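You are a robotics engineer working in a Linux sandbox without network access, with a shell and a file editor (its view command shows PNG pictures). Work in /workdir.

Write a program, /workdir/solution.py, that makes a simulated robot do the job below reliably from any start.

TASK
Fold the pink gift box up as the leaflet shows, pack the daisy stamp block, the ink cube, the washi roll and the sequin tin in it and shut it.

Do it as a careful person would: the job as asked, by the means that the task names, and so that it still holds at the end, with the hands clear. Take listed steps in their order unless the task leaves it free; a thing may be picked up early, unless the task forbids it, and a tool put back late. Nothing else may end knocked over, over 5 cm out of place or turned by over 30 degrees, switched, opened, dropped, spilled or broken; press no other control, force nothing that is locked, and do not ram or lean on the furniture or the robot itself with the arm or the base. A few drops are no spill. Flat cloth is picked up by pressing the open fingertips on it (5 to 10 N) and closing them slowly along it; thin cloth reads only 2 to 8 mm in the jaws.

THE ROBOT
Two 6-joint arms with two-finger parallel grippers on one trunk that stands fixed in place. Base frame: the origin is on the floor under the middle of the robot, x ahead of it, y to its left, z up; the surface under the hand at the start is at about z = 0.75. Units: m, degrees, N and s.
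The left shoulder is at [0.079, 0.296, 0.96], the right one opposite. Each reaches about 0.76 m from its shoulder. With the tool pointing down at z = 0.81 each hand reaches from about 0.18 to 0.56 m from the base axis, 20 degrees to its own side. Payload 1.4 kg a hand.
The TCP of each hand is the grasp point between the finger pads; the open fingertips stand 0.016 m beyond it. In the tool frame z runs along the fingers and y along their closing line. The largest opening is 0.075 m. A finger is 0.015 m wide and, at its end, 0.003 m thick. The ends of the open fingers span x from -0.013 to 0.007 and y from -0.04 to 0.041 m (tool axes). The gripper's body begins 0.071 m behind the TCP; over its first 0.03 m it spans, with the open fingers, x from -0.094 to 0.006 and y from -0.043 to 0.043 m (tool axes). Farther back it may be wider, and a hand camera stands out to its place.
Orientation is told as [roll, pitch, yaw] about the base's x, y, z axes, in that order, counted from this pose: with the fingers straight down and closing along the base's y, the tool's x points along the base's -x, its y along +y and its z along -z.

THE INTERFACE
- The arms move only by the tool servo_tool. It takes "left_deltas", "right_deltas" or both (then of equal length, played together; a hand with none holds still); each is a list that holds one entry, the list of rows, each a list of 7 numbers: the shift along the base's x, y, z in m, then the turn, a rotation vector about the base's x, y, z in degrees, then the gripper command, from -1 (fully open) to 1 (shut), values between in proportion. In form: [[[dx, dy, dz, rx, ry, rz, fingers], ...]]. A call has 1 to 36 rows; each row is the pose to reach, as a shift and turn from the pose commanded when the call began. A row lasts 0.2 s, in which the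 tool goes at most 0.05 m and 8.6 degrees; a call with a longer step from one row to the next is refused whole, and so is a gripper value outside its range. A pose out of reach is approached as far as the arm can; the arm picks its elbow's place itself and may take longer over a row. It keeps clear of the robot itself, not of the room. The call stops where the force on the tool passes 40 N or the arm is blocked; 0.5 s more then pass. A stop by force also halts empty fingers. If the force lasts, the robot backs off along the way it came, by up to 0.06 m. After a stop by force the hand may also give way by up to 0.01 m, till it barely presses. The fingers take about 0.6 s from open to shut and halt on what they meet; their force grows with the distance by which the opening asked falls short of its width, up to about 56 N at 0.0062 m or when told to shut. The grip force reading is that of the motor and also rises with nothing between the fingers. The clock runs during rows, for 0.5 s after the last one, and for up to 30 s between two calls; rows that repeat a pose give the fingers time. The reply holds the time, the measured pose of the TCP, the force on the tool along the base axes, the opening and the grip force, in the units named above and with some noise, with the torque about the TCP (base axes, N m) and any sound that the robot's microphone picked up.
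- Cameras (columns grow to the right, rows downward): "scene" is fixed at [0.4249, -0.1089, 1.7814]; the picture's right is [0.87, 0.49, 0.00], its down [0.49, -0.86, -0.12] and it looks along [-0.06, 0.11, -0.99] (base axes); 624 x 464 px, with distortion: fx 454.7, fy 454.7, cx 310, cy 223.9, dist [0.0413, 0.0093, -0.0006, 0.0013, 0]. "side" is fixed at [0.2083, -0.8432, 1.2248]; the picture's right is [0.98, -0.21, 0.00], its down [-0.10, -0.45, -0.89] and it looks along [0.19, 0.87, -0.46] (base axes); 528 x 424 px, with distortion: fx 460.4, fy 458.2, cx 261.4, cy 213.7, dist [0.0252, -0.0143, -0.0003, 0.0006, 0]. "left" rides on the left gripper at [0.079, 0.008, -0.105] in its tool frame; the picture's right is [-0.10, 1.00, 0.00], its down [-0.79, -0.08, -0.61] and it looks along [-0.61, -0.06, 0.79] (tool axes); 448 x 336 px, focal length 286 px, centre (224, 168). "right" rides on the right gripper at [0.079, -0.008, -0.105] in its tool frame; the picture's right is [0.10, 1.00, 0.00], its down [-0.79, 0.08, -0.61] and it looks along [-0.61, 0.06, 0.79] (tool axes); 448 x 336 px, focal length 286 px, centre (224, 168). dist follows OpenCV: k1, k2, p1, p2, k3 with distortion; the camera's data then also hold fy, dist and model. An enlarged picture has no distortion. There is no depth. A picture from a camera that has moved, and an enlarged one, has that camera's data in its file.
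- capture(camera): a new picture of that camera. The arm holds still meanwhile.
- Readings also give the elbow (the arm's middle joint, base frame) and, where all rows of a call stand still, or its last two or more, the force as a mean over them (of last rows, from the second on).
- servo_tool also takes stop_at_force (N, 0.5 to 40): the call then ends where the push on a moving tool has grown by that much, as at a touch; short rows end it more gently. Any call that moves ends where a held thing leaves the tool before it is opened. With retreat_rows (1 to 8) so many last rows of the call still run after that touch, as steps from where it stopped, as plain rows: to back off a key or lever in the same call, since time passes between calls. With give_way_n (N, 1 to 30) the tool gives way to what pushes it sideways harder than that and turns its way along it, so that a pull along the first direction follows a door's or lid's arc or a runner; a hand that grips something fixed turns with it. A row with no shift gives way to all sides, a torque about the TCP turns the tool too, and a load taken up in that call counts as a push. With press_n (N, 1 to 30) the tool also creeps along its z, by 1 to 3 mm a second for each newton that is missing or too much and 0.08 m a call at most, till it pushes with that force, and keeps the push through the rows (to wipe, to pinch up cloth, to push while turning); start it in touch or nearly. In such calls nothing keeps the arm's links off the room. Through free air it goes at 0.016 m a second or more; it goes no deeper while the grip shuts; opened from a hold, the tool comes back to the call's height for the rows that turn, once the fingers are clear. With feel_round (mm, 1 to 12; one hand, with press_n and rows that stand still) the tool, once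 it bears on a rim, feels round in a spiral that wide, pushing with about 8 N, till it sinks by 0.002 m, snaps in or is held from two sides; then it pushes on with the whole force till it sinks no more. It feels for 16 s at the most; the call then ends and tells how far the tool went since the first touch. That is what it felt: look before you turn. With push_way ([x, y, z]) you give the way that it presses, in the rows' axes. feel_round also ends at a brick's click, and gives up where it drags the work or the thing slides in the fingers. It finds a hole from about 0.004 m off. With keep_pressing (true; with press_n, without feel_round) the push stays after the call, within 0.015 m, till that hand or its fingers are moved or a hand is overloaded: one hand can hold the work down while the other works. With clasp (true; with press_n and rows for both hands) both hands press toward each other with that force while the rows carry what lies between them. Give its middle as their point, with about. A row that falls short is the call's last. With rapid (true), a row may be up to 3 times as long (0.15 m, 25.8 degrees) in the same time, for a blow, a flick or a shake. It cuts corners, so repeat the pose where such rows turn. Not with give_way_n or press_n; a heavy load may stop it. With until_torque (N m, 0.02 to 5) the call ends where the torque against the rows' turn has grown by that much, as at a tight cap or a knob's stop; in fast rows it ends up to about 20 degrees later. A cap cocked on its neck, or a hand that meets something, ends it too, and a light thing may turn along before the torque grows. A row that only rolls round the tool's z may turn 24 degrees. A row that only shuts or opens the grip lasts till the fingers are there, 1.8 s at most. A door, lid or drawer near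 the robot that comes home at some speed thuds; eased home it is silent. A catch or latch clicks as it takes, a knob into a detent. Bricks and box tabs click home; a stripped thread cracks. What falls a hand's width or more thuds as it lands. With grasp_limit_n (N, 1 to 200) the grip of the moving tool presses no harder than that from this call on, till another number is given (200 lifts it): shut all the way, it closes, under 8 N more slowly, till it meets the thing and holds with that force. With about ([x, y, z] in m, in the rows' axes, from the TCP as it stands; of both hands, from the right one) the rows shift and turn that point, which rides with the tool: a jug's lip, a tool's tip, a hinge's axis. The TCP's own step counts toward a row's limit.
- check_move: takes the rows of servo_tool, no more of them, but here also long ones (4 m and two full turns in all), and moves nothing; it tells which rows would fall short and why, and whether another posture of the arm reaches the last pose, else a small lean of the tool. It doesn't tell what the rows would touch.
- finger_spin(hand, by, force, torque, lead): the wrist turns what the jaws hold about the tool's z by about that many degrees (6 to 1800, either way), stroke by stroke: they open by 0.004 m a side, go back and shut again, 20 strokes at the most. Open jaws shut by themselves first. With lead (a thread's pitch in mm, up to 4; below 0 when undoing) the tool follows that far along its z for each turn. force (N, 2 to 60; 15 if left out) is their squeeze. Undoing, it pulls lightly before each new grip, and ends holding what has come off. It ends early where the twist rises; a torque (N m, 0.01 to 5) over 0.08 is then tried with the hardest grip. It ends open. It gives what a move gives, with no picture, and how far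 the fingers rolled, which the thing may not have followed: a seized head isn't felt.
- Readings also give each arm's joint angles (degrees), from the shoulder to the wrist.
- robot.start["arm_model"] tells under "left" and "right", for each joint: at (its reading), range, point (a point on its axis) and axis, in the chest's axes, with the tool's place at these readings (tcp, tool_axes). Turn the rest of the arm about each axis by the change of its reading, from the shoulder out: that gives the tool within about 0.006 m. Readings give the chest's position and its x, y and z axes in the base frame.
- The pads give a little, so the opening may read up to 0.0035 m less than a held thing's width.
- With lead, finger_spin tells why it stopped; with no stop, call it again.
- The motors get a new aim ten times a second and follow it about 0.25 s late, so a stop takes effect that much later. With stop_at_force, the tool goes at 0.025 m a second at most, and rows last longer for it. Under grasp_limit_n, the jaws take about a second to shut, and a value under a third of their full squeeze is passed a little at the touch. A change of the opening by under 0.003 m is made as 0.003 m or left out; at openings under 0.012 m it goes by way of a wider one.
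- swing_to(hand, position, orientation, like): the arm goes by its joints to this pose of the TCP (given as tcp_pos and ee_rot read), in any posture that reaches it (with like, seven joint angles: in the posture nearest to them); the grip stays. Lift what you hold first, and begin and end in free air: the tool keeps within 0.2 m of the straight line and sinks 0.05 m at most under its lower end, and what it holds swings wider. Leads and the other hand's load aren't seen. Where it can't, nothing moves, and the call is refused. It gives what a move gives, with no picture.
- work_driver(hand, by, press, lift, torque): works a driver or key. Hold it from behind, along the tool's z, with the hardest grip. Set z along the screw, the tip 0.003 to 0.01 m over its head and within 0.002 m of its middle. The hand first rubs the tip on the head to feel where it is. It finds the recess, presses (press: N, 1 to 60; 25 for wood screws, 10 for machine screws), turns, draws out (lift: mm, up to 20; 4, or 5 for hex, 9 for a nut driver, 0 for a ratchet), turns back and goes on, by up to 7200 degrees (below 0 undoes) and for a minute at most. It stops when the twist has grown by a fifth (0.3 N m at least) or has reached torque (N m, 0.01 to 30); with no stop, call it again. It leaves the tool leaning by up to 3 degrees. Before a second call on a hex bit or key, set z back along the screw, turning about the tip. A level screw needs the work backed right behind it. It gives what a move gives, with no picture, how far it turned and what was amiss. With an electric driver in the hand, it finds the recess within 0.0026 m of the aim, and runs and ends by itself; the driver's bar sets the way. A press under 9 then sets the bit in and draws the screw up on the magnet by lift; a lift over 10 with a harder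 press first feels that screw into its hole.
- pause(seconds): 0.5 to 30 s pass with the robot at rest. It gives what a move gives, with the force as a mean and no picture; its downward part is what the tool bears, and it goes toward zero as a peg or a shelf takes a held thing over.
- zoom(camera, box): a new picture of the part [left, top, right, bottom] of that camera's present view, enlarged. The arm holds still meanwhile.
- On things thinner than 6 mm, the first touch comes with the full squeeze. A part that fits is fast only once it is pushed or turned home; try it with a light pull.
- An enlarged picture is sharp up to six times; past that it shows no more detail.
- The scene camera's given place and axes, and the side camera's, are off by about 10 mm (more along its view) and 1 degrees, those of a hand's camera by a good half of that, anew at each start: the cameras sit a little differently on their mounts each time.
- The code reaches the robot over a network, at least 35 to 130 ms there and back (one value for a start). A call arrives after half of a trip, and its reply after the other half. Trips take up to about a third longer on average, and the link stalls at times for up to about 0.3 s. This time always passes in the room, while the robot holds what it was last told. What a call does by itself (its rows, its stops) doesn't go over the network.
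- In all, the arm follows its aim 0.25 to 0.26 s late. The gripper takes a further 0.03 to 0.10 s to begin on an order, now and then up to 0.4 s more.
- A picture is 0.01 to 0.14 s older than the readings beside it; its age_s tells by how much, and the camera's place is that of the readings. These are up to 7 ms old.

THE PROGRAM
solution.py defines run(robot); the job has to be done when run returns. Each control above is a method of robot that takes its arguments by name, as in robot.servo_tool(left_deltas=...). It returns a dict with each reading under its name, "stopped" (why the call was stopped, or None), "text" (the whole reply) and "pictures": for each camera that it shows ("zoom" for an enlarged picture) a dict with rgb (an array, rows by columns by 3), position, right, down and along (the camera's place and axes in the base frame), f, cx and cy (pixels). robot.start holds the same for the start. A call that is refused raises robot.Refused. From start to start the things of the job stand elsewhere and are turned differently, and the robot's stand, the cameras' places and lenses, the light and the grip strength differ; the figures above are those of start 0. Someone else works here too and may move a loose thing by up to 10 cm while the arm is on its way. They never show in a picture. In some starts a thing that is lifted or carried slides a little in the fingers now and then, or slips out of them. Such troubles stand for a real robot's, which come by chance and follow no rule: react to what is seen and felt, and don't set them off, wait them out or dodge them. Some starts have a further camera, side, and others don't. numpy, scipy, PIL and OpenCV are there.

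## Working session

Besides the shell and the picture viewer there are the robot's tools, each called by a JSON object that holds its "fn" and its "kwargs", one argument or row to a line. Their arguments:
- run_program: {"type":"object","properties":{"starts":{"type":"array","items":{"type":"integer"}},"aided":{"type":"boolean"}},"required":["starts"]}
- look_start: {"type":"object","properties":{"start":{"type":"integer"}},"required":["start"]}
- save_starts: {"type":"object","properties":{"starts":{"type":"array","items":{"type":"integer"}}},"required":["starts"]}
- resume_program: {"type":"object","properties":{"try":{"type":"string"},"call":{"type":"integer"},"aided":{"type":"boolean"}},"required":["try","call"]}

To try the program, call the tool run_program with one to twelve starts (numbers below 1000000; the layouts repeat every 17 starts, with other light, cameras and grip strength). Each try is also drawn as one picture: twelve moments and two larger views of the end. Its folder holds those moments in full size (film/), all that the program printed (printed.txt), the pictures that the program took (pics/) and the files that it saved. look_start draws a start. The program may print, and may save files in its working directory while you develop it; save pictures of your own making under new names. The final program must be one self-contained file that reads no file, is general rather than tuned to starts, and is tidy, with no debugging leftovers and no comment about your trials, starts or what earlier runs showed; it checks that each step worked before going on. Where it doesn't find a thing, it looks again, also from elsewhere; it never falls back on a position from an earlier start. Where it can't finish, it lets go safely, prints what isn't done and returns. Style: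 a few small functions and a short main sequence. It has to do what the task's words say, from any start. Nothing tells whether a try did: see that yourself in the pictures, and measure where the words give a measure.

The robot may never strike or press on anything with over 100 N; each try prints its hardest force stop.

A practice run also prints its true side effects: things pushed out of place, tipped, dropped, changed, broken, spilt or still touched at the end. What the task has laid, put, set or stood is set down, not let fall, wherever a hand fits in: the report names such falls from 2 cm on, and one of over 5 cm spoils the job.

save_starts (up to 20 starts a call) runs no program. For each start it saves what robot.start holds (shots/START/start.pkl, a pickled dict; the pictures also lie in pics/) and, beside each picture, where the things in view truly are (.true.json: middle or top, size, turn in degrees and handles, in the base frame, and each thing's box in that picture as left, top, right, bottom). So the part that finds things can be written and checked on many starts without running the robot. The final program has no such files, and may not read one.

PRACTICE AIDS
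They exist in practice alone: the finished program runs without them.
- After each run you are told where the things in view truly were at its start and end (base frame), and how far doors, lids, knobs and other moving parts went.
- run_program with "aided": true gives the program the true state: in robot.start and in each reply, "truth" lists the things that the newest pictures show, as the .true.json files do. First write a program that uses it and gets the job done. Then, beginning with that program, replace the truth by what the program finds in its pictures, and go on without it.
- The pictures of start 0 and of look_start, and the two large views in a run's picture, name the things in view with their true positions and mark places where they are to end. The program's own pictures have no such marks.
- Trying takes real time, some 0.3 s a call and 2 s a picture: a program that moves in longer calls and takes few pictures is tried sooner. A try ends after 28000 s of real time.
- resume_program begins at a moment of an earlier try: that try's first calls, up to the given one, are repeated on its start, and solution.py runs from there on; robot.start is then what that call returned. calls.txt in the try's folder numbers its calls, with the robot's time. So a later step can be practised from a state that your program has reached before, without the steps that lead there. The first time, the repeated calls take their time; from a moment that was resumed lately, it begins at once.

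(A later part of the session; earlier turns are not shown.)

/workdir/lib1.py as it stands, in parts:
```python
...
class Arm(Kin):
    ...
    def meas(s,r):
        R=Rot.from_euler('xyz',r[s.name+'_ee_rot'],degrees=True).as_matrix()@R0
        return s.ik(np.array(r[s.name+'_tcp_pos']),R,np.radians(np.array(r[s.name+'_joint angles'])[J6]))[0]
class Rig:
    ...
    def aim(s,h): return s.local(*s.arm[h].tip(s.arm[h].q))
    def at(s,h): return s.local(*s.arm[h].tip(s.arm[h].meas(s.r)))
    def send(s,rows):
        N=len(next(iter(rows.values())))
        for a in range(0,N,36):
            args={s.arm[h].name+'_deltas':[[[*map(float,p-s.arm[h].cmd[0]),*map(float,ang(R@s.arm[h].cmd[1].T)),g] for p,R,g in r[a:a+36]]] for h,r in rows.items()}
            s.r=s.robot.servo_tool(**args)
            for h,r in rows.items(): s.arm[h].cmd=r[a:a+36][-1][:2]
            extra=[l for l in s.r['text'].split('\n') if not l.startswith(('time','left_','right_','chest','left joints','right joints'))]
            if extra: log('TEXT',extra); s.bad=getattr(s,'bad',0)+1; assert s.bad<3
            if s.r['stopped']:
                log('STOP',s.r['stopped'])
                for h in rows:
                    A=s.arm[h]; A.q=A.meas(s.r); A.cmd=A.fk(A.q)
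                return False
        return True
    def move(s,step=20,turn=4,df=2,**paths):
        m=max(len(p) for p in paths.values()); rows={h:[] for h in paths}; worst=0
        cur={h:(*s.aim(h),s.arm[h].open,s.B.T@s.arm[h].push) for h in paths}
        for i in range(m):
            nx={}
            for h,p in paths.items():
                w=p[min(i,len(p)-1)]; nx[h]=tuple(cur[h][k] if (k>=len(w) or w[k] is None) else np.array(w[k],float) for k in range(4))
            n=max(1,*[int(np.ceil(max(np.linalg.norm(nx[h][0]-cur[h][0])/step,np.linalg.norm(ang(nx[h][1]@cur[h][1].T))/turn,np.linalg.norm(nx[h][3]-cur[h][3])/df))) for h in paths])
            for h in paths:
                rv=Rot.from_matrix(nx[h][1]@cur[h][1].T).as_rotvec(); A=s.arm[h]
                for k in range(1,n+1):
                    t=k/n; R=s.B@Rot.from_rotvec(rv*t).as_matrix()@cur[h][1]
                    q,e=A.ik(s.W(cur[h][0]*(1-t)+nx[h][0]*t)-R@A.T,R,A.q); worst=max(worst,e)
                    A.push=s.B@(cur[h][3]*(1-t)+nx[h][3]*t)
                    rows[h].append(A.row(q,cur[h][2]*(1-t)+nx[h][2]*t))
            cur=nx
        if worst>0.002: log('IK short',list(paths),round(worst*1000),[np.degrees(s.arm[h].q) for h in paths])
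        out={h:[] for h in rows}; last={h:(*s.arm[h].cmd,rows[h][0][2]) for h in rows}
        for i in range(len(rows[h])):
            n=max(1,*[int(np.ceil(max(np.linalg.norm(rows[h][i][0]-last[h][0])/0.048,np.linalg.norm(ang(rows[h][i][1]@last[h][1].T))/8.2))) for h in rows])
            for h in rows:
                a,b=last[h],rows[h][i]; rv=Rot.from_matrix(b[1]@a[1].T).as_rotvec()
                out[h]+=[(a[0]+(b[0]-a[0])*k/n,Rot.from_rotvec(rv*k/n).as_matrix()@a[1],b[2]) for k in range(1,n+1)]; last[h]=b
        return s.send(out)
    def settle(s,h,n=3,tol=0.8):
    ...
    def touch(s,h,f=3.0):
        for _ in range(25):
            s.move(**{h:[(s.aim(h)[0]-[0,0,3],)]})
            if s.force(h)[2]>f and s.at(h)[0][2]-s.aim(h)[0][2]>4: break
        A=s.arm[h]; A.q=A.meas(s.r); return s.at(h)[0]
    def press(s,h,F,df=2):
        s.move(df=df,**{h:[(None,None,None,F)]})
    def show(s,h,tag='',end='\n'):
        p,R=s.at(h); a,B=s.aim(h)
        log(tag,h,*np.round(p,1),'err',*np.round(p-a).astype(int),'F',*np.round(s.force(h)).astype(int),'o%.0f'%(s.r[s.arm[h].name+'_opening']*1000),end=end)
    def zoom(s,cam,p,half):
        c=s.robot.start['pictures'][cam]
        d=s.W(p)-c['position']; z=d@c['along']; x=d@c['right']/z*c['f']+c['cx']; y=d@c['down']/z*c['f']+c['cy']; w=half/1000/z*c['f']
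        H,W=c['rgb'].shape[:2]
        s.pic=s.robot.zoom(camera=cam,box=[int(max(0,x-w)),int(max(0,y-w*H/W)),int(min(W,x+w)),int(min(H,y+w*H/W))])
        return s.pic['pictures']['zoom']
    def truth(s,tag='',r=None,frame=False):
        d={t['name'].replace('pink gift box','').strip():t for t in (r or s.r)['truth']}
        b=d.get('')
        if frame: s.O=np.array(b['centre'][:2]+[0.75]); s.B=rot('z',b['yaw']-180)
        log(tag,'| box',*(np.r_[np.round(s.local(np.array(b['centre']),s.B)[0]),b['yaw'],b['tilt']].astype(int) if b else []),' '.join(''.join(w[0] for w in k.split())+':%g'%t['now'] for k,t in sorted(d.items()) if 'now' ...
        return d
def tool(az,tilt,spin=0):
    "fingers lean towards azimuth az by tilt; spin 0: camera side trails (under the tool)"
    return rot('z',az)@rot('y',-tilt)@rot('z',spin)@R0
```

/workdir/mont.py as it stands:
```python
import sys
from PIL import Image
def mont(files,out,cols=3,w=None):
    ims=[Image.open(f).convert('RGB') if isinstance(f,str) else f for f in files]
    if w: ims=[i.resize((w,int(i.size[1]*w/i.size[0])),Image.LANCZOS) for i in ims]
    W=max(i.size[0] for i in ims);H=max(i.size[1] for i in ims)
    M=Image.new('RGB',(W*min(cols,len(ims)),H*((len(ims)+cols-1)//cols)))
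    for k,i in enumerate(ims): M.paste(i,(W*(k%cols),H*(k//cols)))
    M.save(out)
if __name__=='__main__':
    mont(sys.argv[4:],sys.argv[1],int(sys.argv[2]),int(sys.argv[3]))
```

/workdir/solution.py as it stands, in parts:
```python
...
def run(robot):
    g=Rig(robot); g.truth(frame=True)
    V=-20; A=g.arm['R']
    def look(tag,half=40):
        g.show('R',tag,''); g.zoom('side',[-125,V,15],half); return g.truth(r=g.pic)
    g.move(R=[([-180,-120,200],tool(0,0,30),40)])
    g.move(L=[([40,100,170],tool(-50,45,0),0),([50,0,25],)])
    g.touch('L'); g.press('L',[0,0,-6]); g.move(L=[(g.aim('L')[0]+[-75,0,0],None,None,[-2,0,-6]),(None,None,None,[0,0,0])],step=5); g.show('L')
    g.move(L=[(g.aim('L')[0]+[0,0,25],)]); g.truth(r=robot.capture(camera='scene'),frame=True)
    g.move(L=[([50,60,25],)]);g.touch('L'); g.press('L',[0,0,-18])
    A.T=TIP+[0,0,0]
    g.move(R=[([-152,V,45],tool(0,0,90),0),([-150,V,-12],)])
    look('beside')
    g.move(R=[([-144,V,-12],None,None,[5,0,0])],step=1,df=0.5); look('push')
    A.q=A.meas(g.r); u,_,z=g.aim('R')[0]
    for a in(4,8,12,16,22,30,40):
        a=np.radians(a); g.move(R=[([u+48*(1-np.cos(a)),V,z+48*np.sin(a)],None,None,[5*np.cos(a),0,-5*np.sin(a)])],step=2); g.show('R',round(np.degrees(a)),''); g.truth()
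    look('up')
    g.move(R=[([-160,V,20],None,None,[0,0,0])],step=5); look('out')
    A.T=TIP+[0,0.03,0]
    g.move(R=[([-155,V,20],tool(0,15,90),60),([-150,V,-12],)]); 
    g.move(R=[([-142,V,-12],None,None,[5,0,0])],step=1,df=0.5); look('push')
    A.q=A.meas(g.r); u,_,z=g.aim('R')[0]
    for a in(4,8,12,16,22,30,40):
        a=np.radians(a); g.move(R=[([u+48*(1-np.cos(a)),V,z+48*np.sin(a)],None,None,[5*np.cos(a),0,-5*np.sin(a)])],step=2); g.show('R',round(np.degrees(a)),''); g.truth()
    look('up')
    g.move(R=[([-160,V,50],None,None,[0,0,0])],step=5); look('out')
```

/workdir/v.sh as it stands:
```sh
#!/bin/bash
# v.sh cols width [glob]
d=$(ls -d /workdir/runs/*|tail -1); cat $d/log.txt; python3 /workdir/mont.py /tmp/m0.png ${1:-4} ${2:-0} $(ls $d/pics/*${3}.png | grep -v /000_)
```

View /tmp/m0.png

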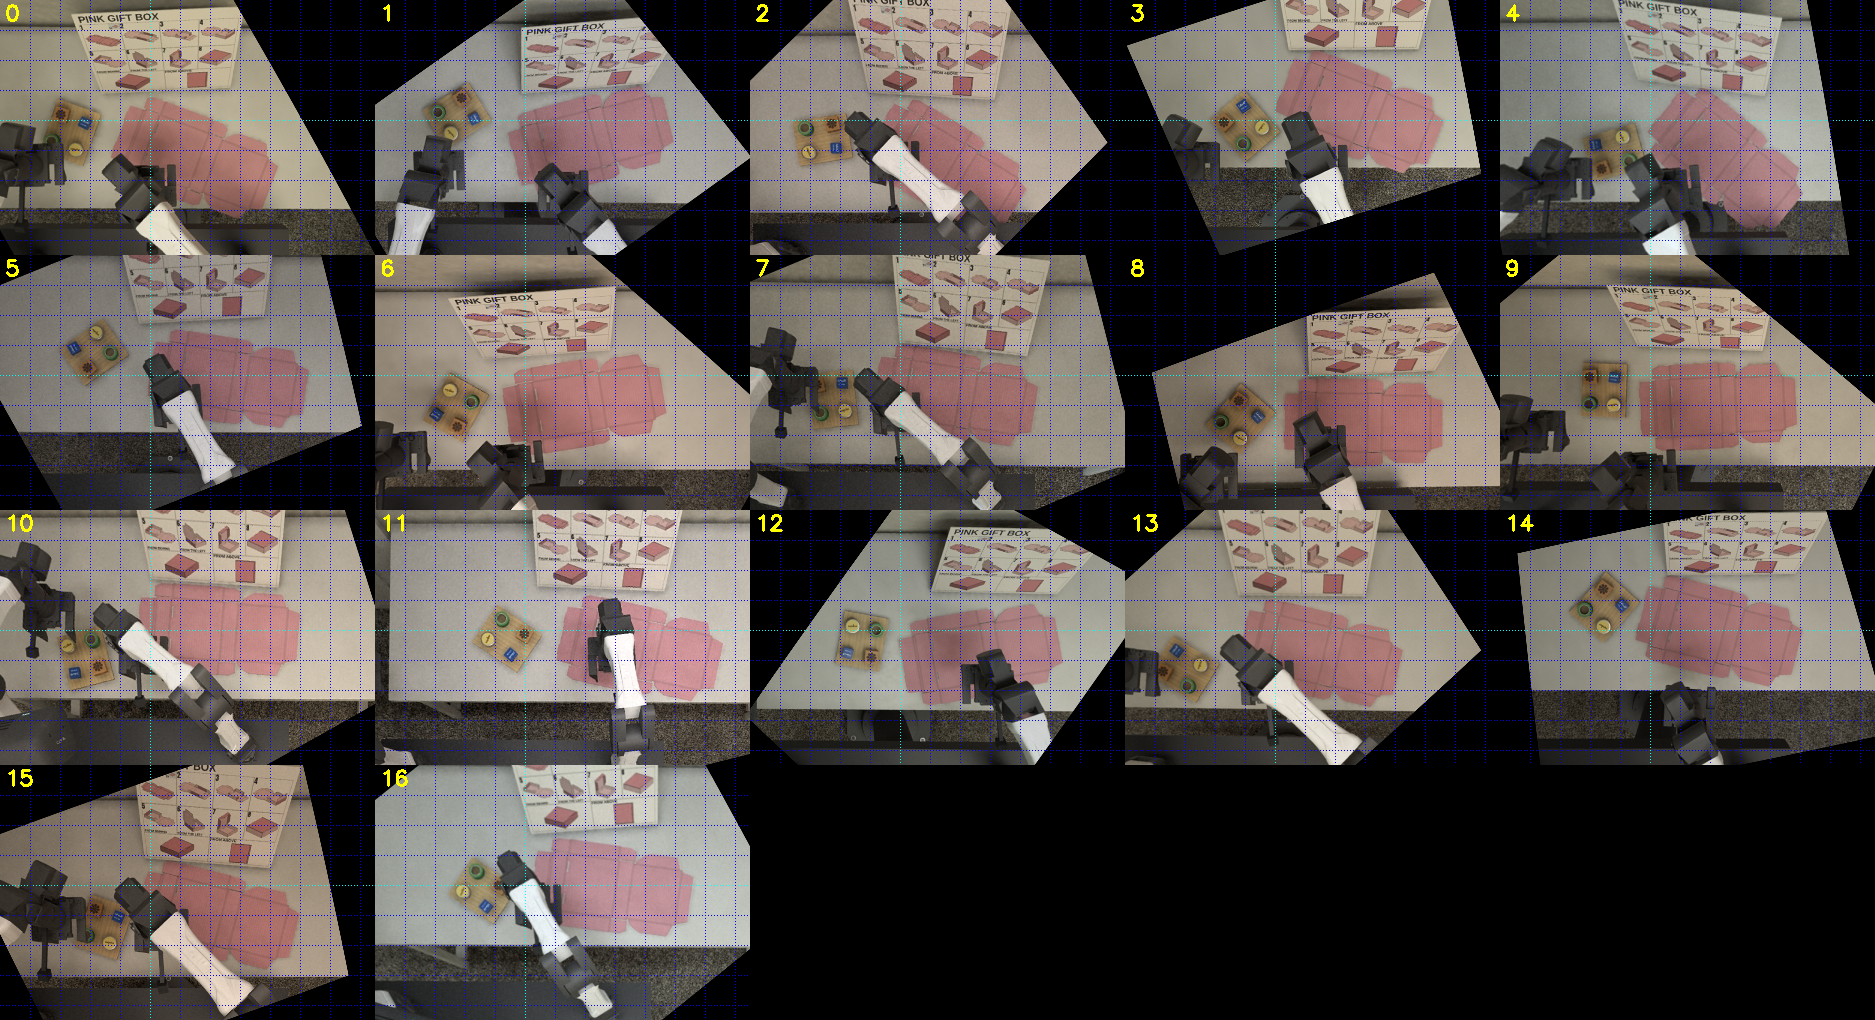

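```bash
cd /workdir
sed -i "s/'chest','left joints'/'chest','stops so far','left joints'/" lib1.py solution.py
sed -i 's/\[-75,0,0\]/[-115,0,0]/; s/g.move(R=\[(\[-152,V,45\],tool(0,0,90),0),(\[-150,V,-12\],)\])/g.move(R=[([-152,V,25],tool(0,0,90),0)]); g.move(R=[([-150,V,-12],)],step=5)/; s/g.move(R=\[(\[-155,V,20\],tool(0,15,90),60),(\[-150,V,-12\],)\])/g.move(R=[([-155,V,20],tool(0,15,90),60),([-150,V,-10],)],step=5)/; s/\[-142,V,-12\]/[-142,V,-10]/' solution.py
```

```text
(no output)
```

{"fn": "run_program", "kwargs": {
  "starts": [10],
  "aided": true
}}

```text
start 10: the program ran to its end; ended at 68 s after 45 calls; force stops 0; side effects: kit box is still touched; picture: runs/013_start10/film.png
truly, at the start (base frame, m): pink gift box middle [0.477, -0.131, 0.751], turned 176.0 degrees; daisy stamp block middle [0.346, 0.181, 0.768], turned 109.0 degrees; pink gift box inside top [0.477, -0.133, 0.753], turned 176.0 degrees; ink cube middle [0.326, 0.258, 0.768], turned 99.0 degrees; washi roll middle [0.433, 0.203, 0.768], turned -75.0 degrees; sequin tin middle [0.413, 0.281, 0.767], turned 115.0 degrees; order board middle [0.38, 0.231, 0.754], turned 105.0 degrees; pink gift box right front ear middle [0.365, -0.011, 0.751], turned to -0.0 degrees (shut 90.0, open 0.0); pink gift box right side middle [0.357, -0.123, 0.751], turned to 0.0 degrees (shut 90.0, open 0.0); pink gift box inner wall middle [0.489, 0.034, 0.751], turned to 0.0 degrees (shut 90.0, open 0.0); pink gift box right back ear middle [0.349, -0.233, 0.751], turned to 0.0 degrees (shut 90.0, open 0.0); pink gift box front wall middle [0.485, -0.021, 0.751], turned to -0.0 degrees (shut 90.0, open 0.0); pink gift box wall top middle [0.487, 0.007, 0.751], turned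 to -0.0 degrees (shut 90.0, open 0.0); pink gift box back wall middle [0.469, -0.242, 0.751], turned to -0.0 degrees (shut 90.0, open 0.0); pink gift box right lid wing middle [0.351, -0.342, 0.751], turned to 0.0 degrees (shut 90.0, open 0.0); pink gift box left front ear middle [0.605, -0.027, 0.751], turned to -0.0 degrees (shut 90.0, open 0.0)
truly, at the end (base frame, m): pink gift box middle [0.394, -0.133, 0.751], turned -171.0 degrees; daisy stamp block middle [0.346, 0.181, 0.768], turned 109.0 degrees; pink gift box inside top [0.395, -0.134, 0.753], turned -171.0 degrees; ink cube middle [0.326, 0.258, 0.768], turned 99.0 degrees; washi roll middle [0.433, 0.203, 0.768], turned -75.0 degrees; sequin tin middle [0.413, 0.281, 0.767], turned 115.0 degrees; pink gift box front wall middle [0.378, -0.023, 0.752], turned to 0.0 degrees (shut 90.0, open 0.0); pink gift box wall top middle [0.373, 0.004, 0.752], turned to -0.0 degrees (shut 90.0, open 0.0); pink gift box left front ear middle [0.496, -0.003, 0.752], turned to 0.0 degrees (shut 90.0, open 0.0); pink gift box right side middle [0.275, -0.151, 0.752], turned to 0.3 degrees (shut 90.0, open 0.0); pink gift box inner wall middle [0.369, 0.031, 0.752], turned to -0.0 degrees (shut 90.0, open 0.0); pink gift box left side middle [0.514, -0.114, 0.752], turned to 0.0 degrees (shut 90.0, open 0.0); pink gift box right front ear middle [0.258, -0.04, 0.752], turned to 0.0 degrees (shut 90.0, open 0.0); pink gift box right back ear middle [0.292, -0.26, 0.752], turned to 0.0 degrees (shut 90.0, open 0.0); pink gift box back wall middle [0.411, -0.242, 0.752], turned to -0.0 degrees (shut 90.0, open 0.0); pink gift box left back ear middle [0.53, -0.223, 0.752], turned to 0.0 degrees (shut 90.0, open 0.0)
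truly, parts that move: pink gift box right front ear turns from 90 (shut) to 0 (open) degrees: -0 at the start, -0 to -0 on the way, 0 at the end; pink gift box right side turns from 90 (shut) to 0 (open) degrees: 0 at the start, 0 to 9.6 on the way, 0.3 at the end; pink gift box inner wall turns from 90 (shut) to 0 (open) degrees: 0 at the start, 0 to 0 on the way, -0 at the end; pink gift box right back ear turns from 90 (shut) to 0 (open) degrees: 0 at the start, 0 to 0 on the way, 0 at the end; pink gift box front wall turns from 90 (shut) to 0 (open) degrees: -0 at the start, -0 to -0 on the way, 0 at the end; pink gift box wall top turns from 90 (shut) to 0 (open) degrees: -0 at the start, -0 to -0 on the way, -0 at the end; pink gift box back wall turns from 90 (shut) to 0 (open) degrees: -0 at the start, -0 to -0 on the way, -0 at the end; pink gift box right lid wing turns from 90 (shut) to 0 (open) degrees: 0 at the start, 0 to 0 on the way, 0 at the end
```

```bash
cd /workdir; ./v.sh 4 300
```

```text
 | box 0 0 1 176 0 
 L -58.0 2.6 20.4 err 4 3 2 F 2 -1 0 o0
 | box 0 0 2 -175 0 
beside R -151.9 -21.5 -12.4 err -2 -2 0 F 0 1 2 o0 | box 3 -2 1 -176 0 
push R -136.0 -13.5 -10.8 err 8 7 1 F -5 0 2 o0 | box 3 -2 1 -176 0 
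4 R -134.3 -17.2 -8.8 err 2 3 -1 F -4 2 -1 o0 | box 5 -3 1 -174 0 rs:3
8 R -133.3 -19.1 -6.7 err 2 1 -3 F -4 -1 -3 o0 | box 6 -5 2 -174 0 rs:5.7
12 R -133.2 -19.5 -5.0 err 2 1 -4 F -4 0 -4 o0 | box 6 -5 2 -174 0 rs:7.3
16 R -132.5 -19.7 -1.9 err 2 0 -4 F -4 0 -5 o0 | box 6 -5 2 -174 0 rs:9.6
22 R -132.5 -20.0 2.6 err 0 0 -5 F -4 0 -3 o0 | box 7 -6 2 -173 0 rs:9.2
30 R -102.9 -7.4 15.8 err 27 13 3 F -1 0 -1 o0 | box 7 -6 1 -173 0 
40 R -101.9 -10.2 20.4 err 23 10 0 F 1 1 -2 o0 | box 7 -6 1 -173 0 
up R -101.9 -10.2 20.4 err 23 10 0 F 1 1 -2 o0 | box 7 -6 1 -173 0 
out R -152.5 -20.1 18.8 err 7 0 -1 F 2 1 -1 o0 | box 7 -6 1 -173 0 
push R -129.4 -11.5 -6.3 err 13 8 4 F -6 -1 2 o60 | box 7 -6 1 -173 0 
4 R -126.7 -17.5 -3.6 err 3 3 -1 F -2 2 -3 o60 | box 9 -7 1 -172 0 rs:3.9
8 R -126.4 -17.8 -1.5 err 3 2 -2 F -4 1 -4 o60 | box 9 -8 2 -171 0 rs:6.4
12 R -104.7 -6.1 11.1 err 24 14 7 F 0 -1 -1 o60 | box 9 -8 1 -171 0 
16 R -102.8 -5.7 13.1 err 25 14 6 F 0 0 -2 o60 | box 9 -8 1 -171 0 
22 R -100.7 -7.2 17.3 err 25 13 6 F 0 0 -1 o60 | box 9 -8 1 -171 0 
30 R -100.2 -9.5 22.7 err 23 10 5 F -2 0 -1 o60 | box 9 -8 1 -171 0 
40 R -99.2 -13.0 26.9 err 19 7 2 F 0 0 -1 o60 | box 9 -8 1 -171 0 
up R -99.2 -13.0 26.9 err 19 7 2 F 0 0 -1 o60 | box 9 -8 1 -171 0 
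out R -160.6 -20.6 49.7 err -1 -1 0 F 1 1 0 o60 | box 9 -8 1 -171 0 
```

View /tmp/m0.png

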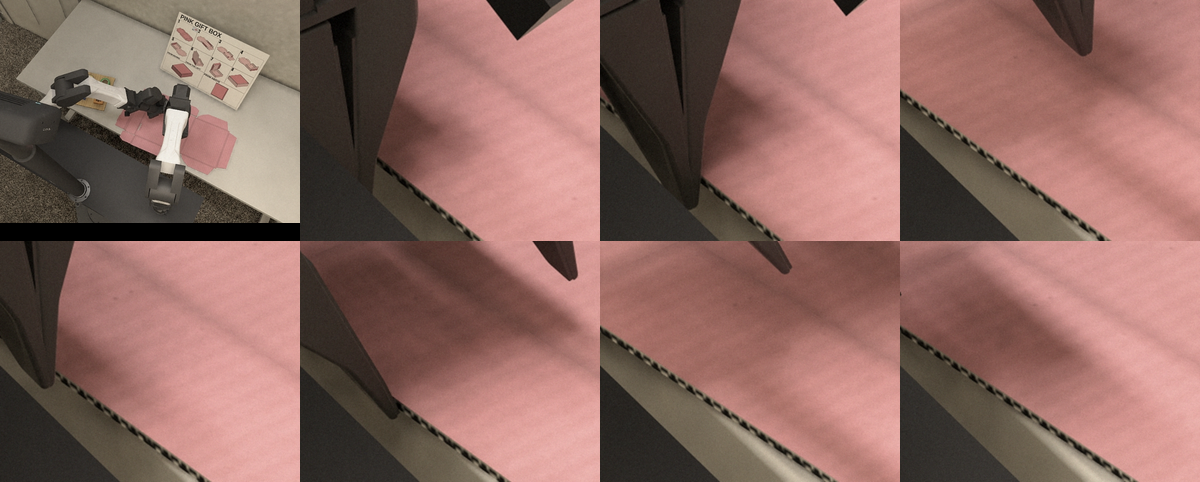

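```bash
cd /workdir
python3 - <<'E'
s=open('lib1.py').read()
s=s.replace("def send(s,rows):","def send(s,rows,limit=None):").replace("s.robot.servo_tool(**args)","s.robot.servo_tool(**args,**({'grasp_limit_n':limit} if limit else {}))")
s=s.replace("turn=4,df=2,","turn=4,df=2,limit=None,").replace("return s.send(out)","return s.send(out,limit)")
s=s.replace("'o%.0f'%(s.r[s.arm[h].name+'_opening']*1000),","'T',*np.round(s.B.T@s.r[s.arm[h].name+'_torque'],1),'o%.1f/%.0f'%(s.r[s.arm[h].name+'_opening']*1000,s.r[s.arm[h].name+'_grasp_force']),")
open('lib1.py','w').write(s)
E
cat lib1.py > solution.py; cat >> solution.py <<'E'
def run(robot):
    g=Rig(robot); g.truth(frame=True)
    V=-20; A=g.arm['R']
    def look(tag,half=55):
        g.show('R',tag,''); g.zoom('side',[-112,V,15],half); return g.truth(r=g.pic)
    g.move(R=[([-109,V,150],tool(0,0,30),72),([-109,V,12],tool(0,3,90))],step=12)
    g.touch('R',2); look('touch')
    g.press('R',[0,0,-18]); look('press')
    g.move(R=[(None,None,0),(),(),()],limit=12); look('shut')
    o=g.r['right_opening']; A.q=A.meas(g.r); A.T=TIP+[0,-o/2,0]; p=g.aim('R')[0]
    for t in(0,-5,-10,-20,-30,-40):
        g.move(R=[(p,tool(0,t,90))],turn=2); look(t)
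    g.move(R=[(None,None,70)]); look('open')
    g.move(R=[(p,tool(0,0,90))],turn=3); look('back')
    g.move(R=[(None,None,0),(),(),()]); look('shut')
E
```

```text
(no output)
```

{"fn": "run_program", "kwargs": {
  "starts": [10],
  "aided": true
}}

```text
start 10: the program ran to its end; ended at 41 s after 29 calls; force stops 0; side effects: kit box right side is still touched; picture: runs/014_start10/film.png
truly, at the start (base frame, m): pink gift box middle [0.477, -0.131, 0.751], turned 176.0 degrees; daisy stamp block middle [0.346, 0.181, 0.768], turned 109.0 degrees; pink gift box inside top [0.477, -0.133, 0.753], turned 176.0 degrees; ink cube middle [0.326, 0.258, 0.768], turned 99.0 degrees; washi roll middle [0.433, 0.203, 0.768], turned -75.0 degrees; sequin tin middle [0.413, 0.281, 0.767], turned 115.0 degrees; order board middle [0.38, 0.231, 0.754], turned 105.0 degrees; pink gift box right front ear middle [0.365, -0.011, 0.751], turned to -0.0 degrees (shut 90.0, open 0.0); pink gift box right side middle [0.357, -0.123, 0.751], turned to 0.0 degrees (shut 90.0, open 0.0); pink gift box inner wall middle [0.489, 0.034, 0.751], turned to 0.0 degrees (shut 90.0, open 0.0); pink gift box right back ear middle [0.349, -0.233, 0.751], turned to 0.0 degrees (shut 90.0, open 0.0); pink gift box front wall middle [0.485, -0.021, 0.751], turned to -0.0 degrees (shut 90.0, open 0.0); pink gift box wall top middle [0.487, 0.007, 0.751], turned to -0.0 degrees (shut 90.0, open 0.0); pink gift box back wall middle [0.469, -0.242, 0.751], turned to -0.0 degrees (shut 90.0, open 0.0); pink gift box right lid wing middle [0.351, -0.342, 0.751], turned to 0.0 degrees (shut 90.0, open 0.0); pink gift box left front ear middle [0.605, -0.027, 0.751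], turned to -0.0 degrees (shut 90.0, open 0.0)
truly, at the end (base frame, m): pink gift box middle [0.47, -0.129, 0.751], turned 176.0 degrees; daisy stamp block middle [0.346, 0.181, 0.768], turned 109.0 degrees; pink gift box inside top [0.469, -0.131, 0.753], turned 176.0 degrees; ink cube middle [0.326, 0.258, 0.768], turned 99.0 degrees; washi roll middle [0.433, 0.203, 0.768], turned -75.0 degrees; sequin tin middle [0.413, 0.281, 0.767], turned 115.0 degrees; pink gift box right side middle [0.349, -0.121, 0.751], turned to -0.0 degrees (shut 90.0, open 0.0); pink gift box right back ear middle [0.342, -0.231, 0.752], turned to 0.1 degrees (shut 90.0, open 0.0); pink gift box right front ear middle [0.356, -0.009, 0.752], turned to 0.1 degrees (shut 90.0, open 0.0); pink gift box back wall middle [0.463, -0.24, 0.751], turned to 0.0 degrees (shut 90.0, open 0.0); pink gift box front wall middle [0.476, -0.018, 0.752], turned to -0.0 degrees (shut 90.0, open 0.0); pink gift box wall top middle [0.478, 0.009, 0.752], turned to 0.0 degrees (shut 90.0, open 0.0); pink gift box right lid wing middle [0.345, -0.341, 0.752], turned to 0.0 degrees (shut 90.0, open 0.0); order board middle [0.38, 0.231, 0.754], turned 105.0 degrees; pink gift box inner wall middle [0.48, 0.036, 0.752], turned to 0.0 degrees (shut 90.0, open 0.0); pink gift box lid middle [0.456, -0.345, 0.752], turned to -0.0 degrees (shut 90.0, open 0.0)
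truly, parts that move: pink gift box right front ear turns from 90 (shut) to 0 (open) degrees: -0 at the start, -0 to 0.1 on the way, 0.1 at the end; pink gift box right side turns from 90 (shut) to 0 (open) degrees: 0 at the start, 0 to 0 on the way, -0 at the end; pink gift box inner wall turns from 90 (shut) to 0 (open) degrees: 0 at the start, 0 to 0 on the way, 0 at the end; pink gift box right back ear turns from 90 (shut) to 0 (open) degrees: 0 at the start, 0 to 0.1 on the way, 0.1 at the end; pink gift box front wall turns from 90 (shut) to 0 (open) degrees: -0 at the start, -0 to -0 on the way, -0 at the end; pink gift box wall top turns from 90 (shut) to 0 (open) degrees: -0 at the start, -0 to -0 on the way, 0 at the end; pink gift box back wall turns from 90 (shut) to 0 (open) degrees: -0 at the start, -0 to -0 on the way, 0 at the end; pink gift box right lid wing turns from 90 (shut) to 0 (open) degrees: 0 at the start, 0 to 0 on the way, 0 at the end
```

```bash
cd /workdir; ./v.sh 4 350
```

```text
 | box 0 0 1 176 0 
touch R -110.6 -20.7 2.0 err 0 0 0 F -1 -1 6 T 0.0 0.2 -0.0 o72.0/0 | box 0 0 1 176 0 
press R -112.5 -20.5 1.9 err -2 0 0 F 1 0 23 T -0.0 0.7 -0.1 o71.6/0 | box 0 0 1 176 0 
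shut R -127.8 -20.9 -0.8 err -17 0 -3 F -4 1 24 T 0.0 -0.1 0.0 o30.6/8 | box -4 1 1 176 0 
0 R -114.4 -20.7 -1.1 err -2 0 0 F -1 2 18 T -0.1 -0.1 0.2 o27.4/13 | box -4 1 1 176 0 
-5 R -114.0 -20.2 0.9 err -2 0 2 F -2 0 23 T -0.1 -0.2 0.0 o25.6/12 | box -4 1 1 176 0 
-10 R -104.8 -19.5 1.2 err 8 1 2 F -1 -1 21 T -0.1 -0.1 -0.0 o1.8/4 | box -6 2 1 176 0 
-20 R -104.0 -17.8 1.9 err 8 3 3 F -1 0 23 T -0.0 -0.1 -0.1 o0.0/42 | box -6 2 1 176 0 
-30 R -103.5 -15.6 3.0 err 9 5 4 F -1 1 23 T -0.1 -0.1 -0.0 o0.0/42 | box -6 2 1 176 0 
IK short ['R'] 9 [array([ 24.7 ,  68.38,  58.34,  88.  ,  72.02, -67.24])]
-40 R -99.6 -12.1 2.3 err 8 6 8 F 1 0 26 T -0.1 0.0 0.0 o0.0/41 | box -6 2 1 176 0 
open R -97.7 4.7 5.3 err 9 22 11 F 0 3 29 T 0.0 -0.6 0.1 o68.0/0 | box -6 2 1 176 0 
back R -137.5 -19.7 0.8 err -25 1 2 F -6 2 23 T 0.0 -0.8 0.1 o69.1/0 | box -6 2 1 176 0 
shut R -118.2 -20.0 -0.9 err -6 1 0 F -2 1 18 T -0.0 -0.3 0.1 o25.6/14 | box -7 2 1 176 0 
```

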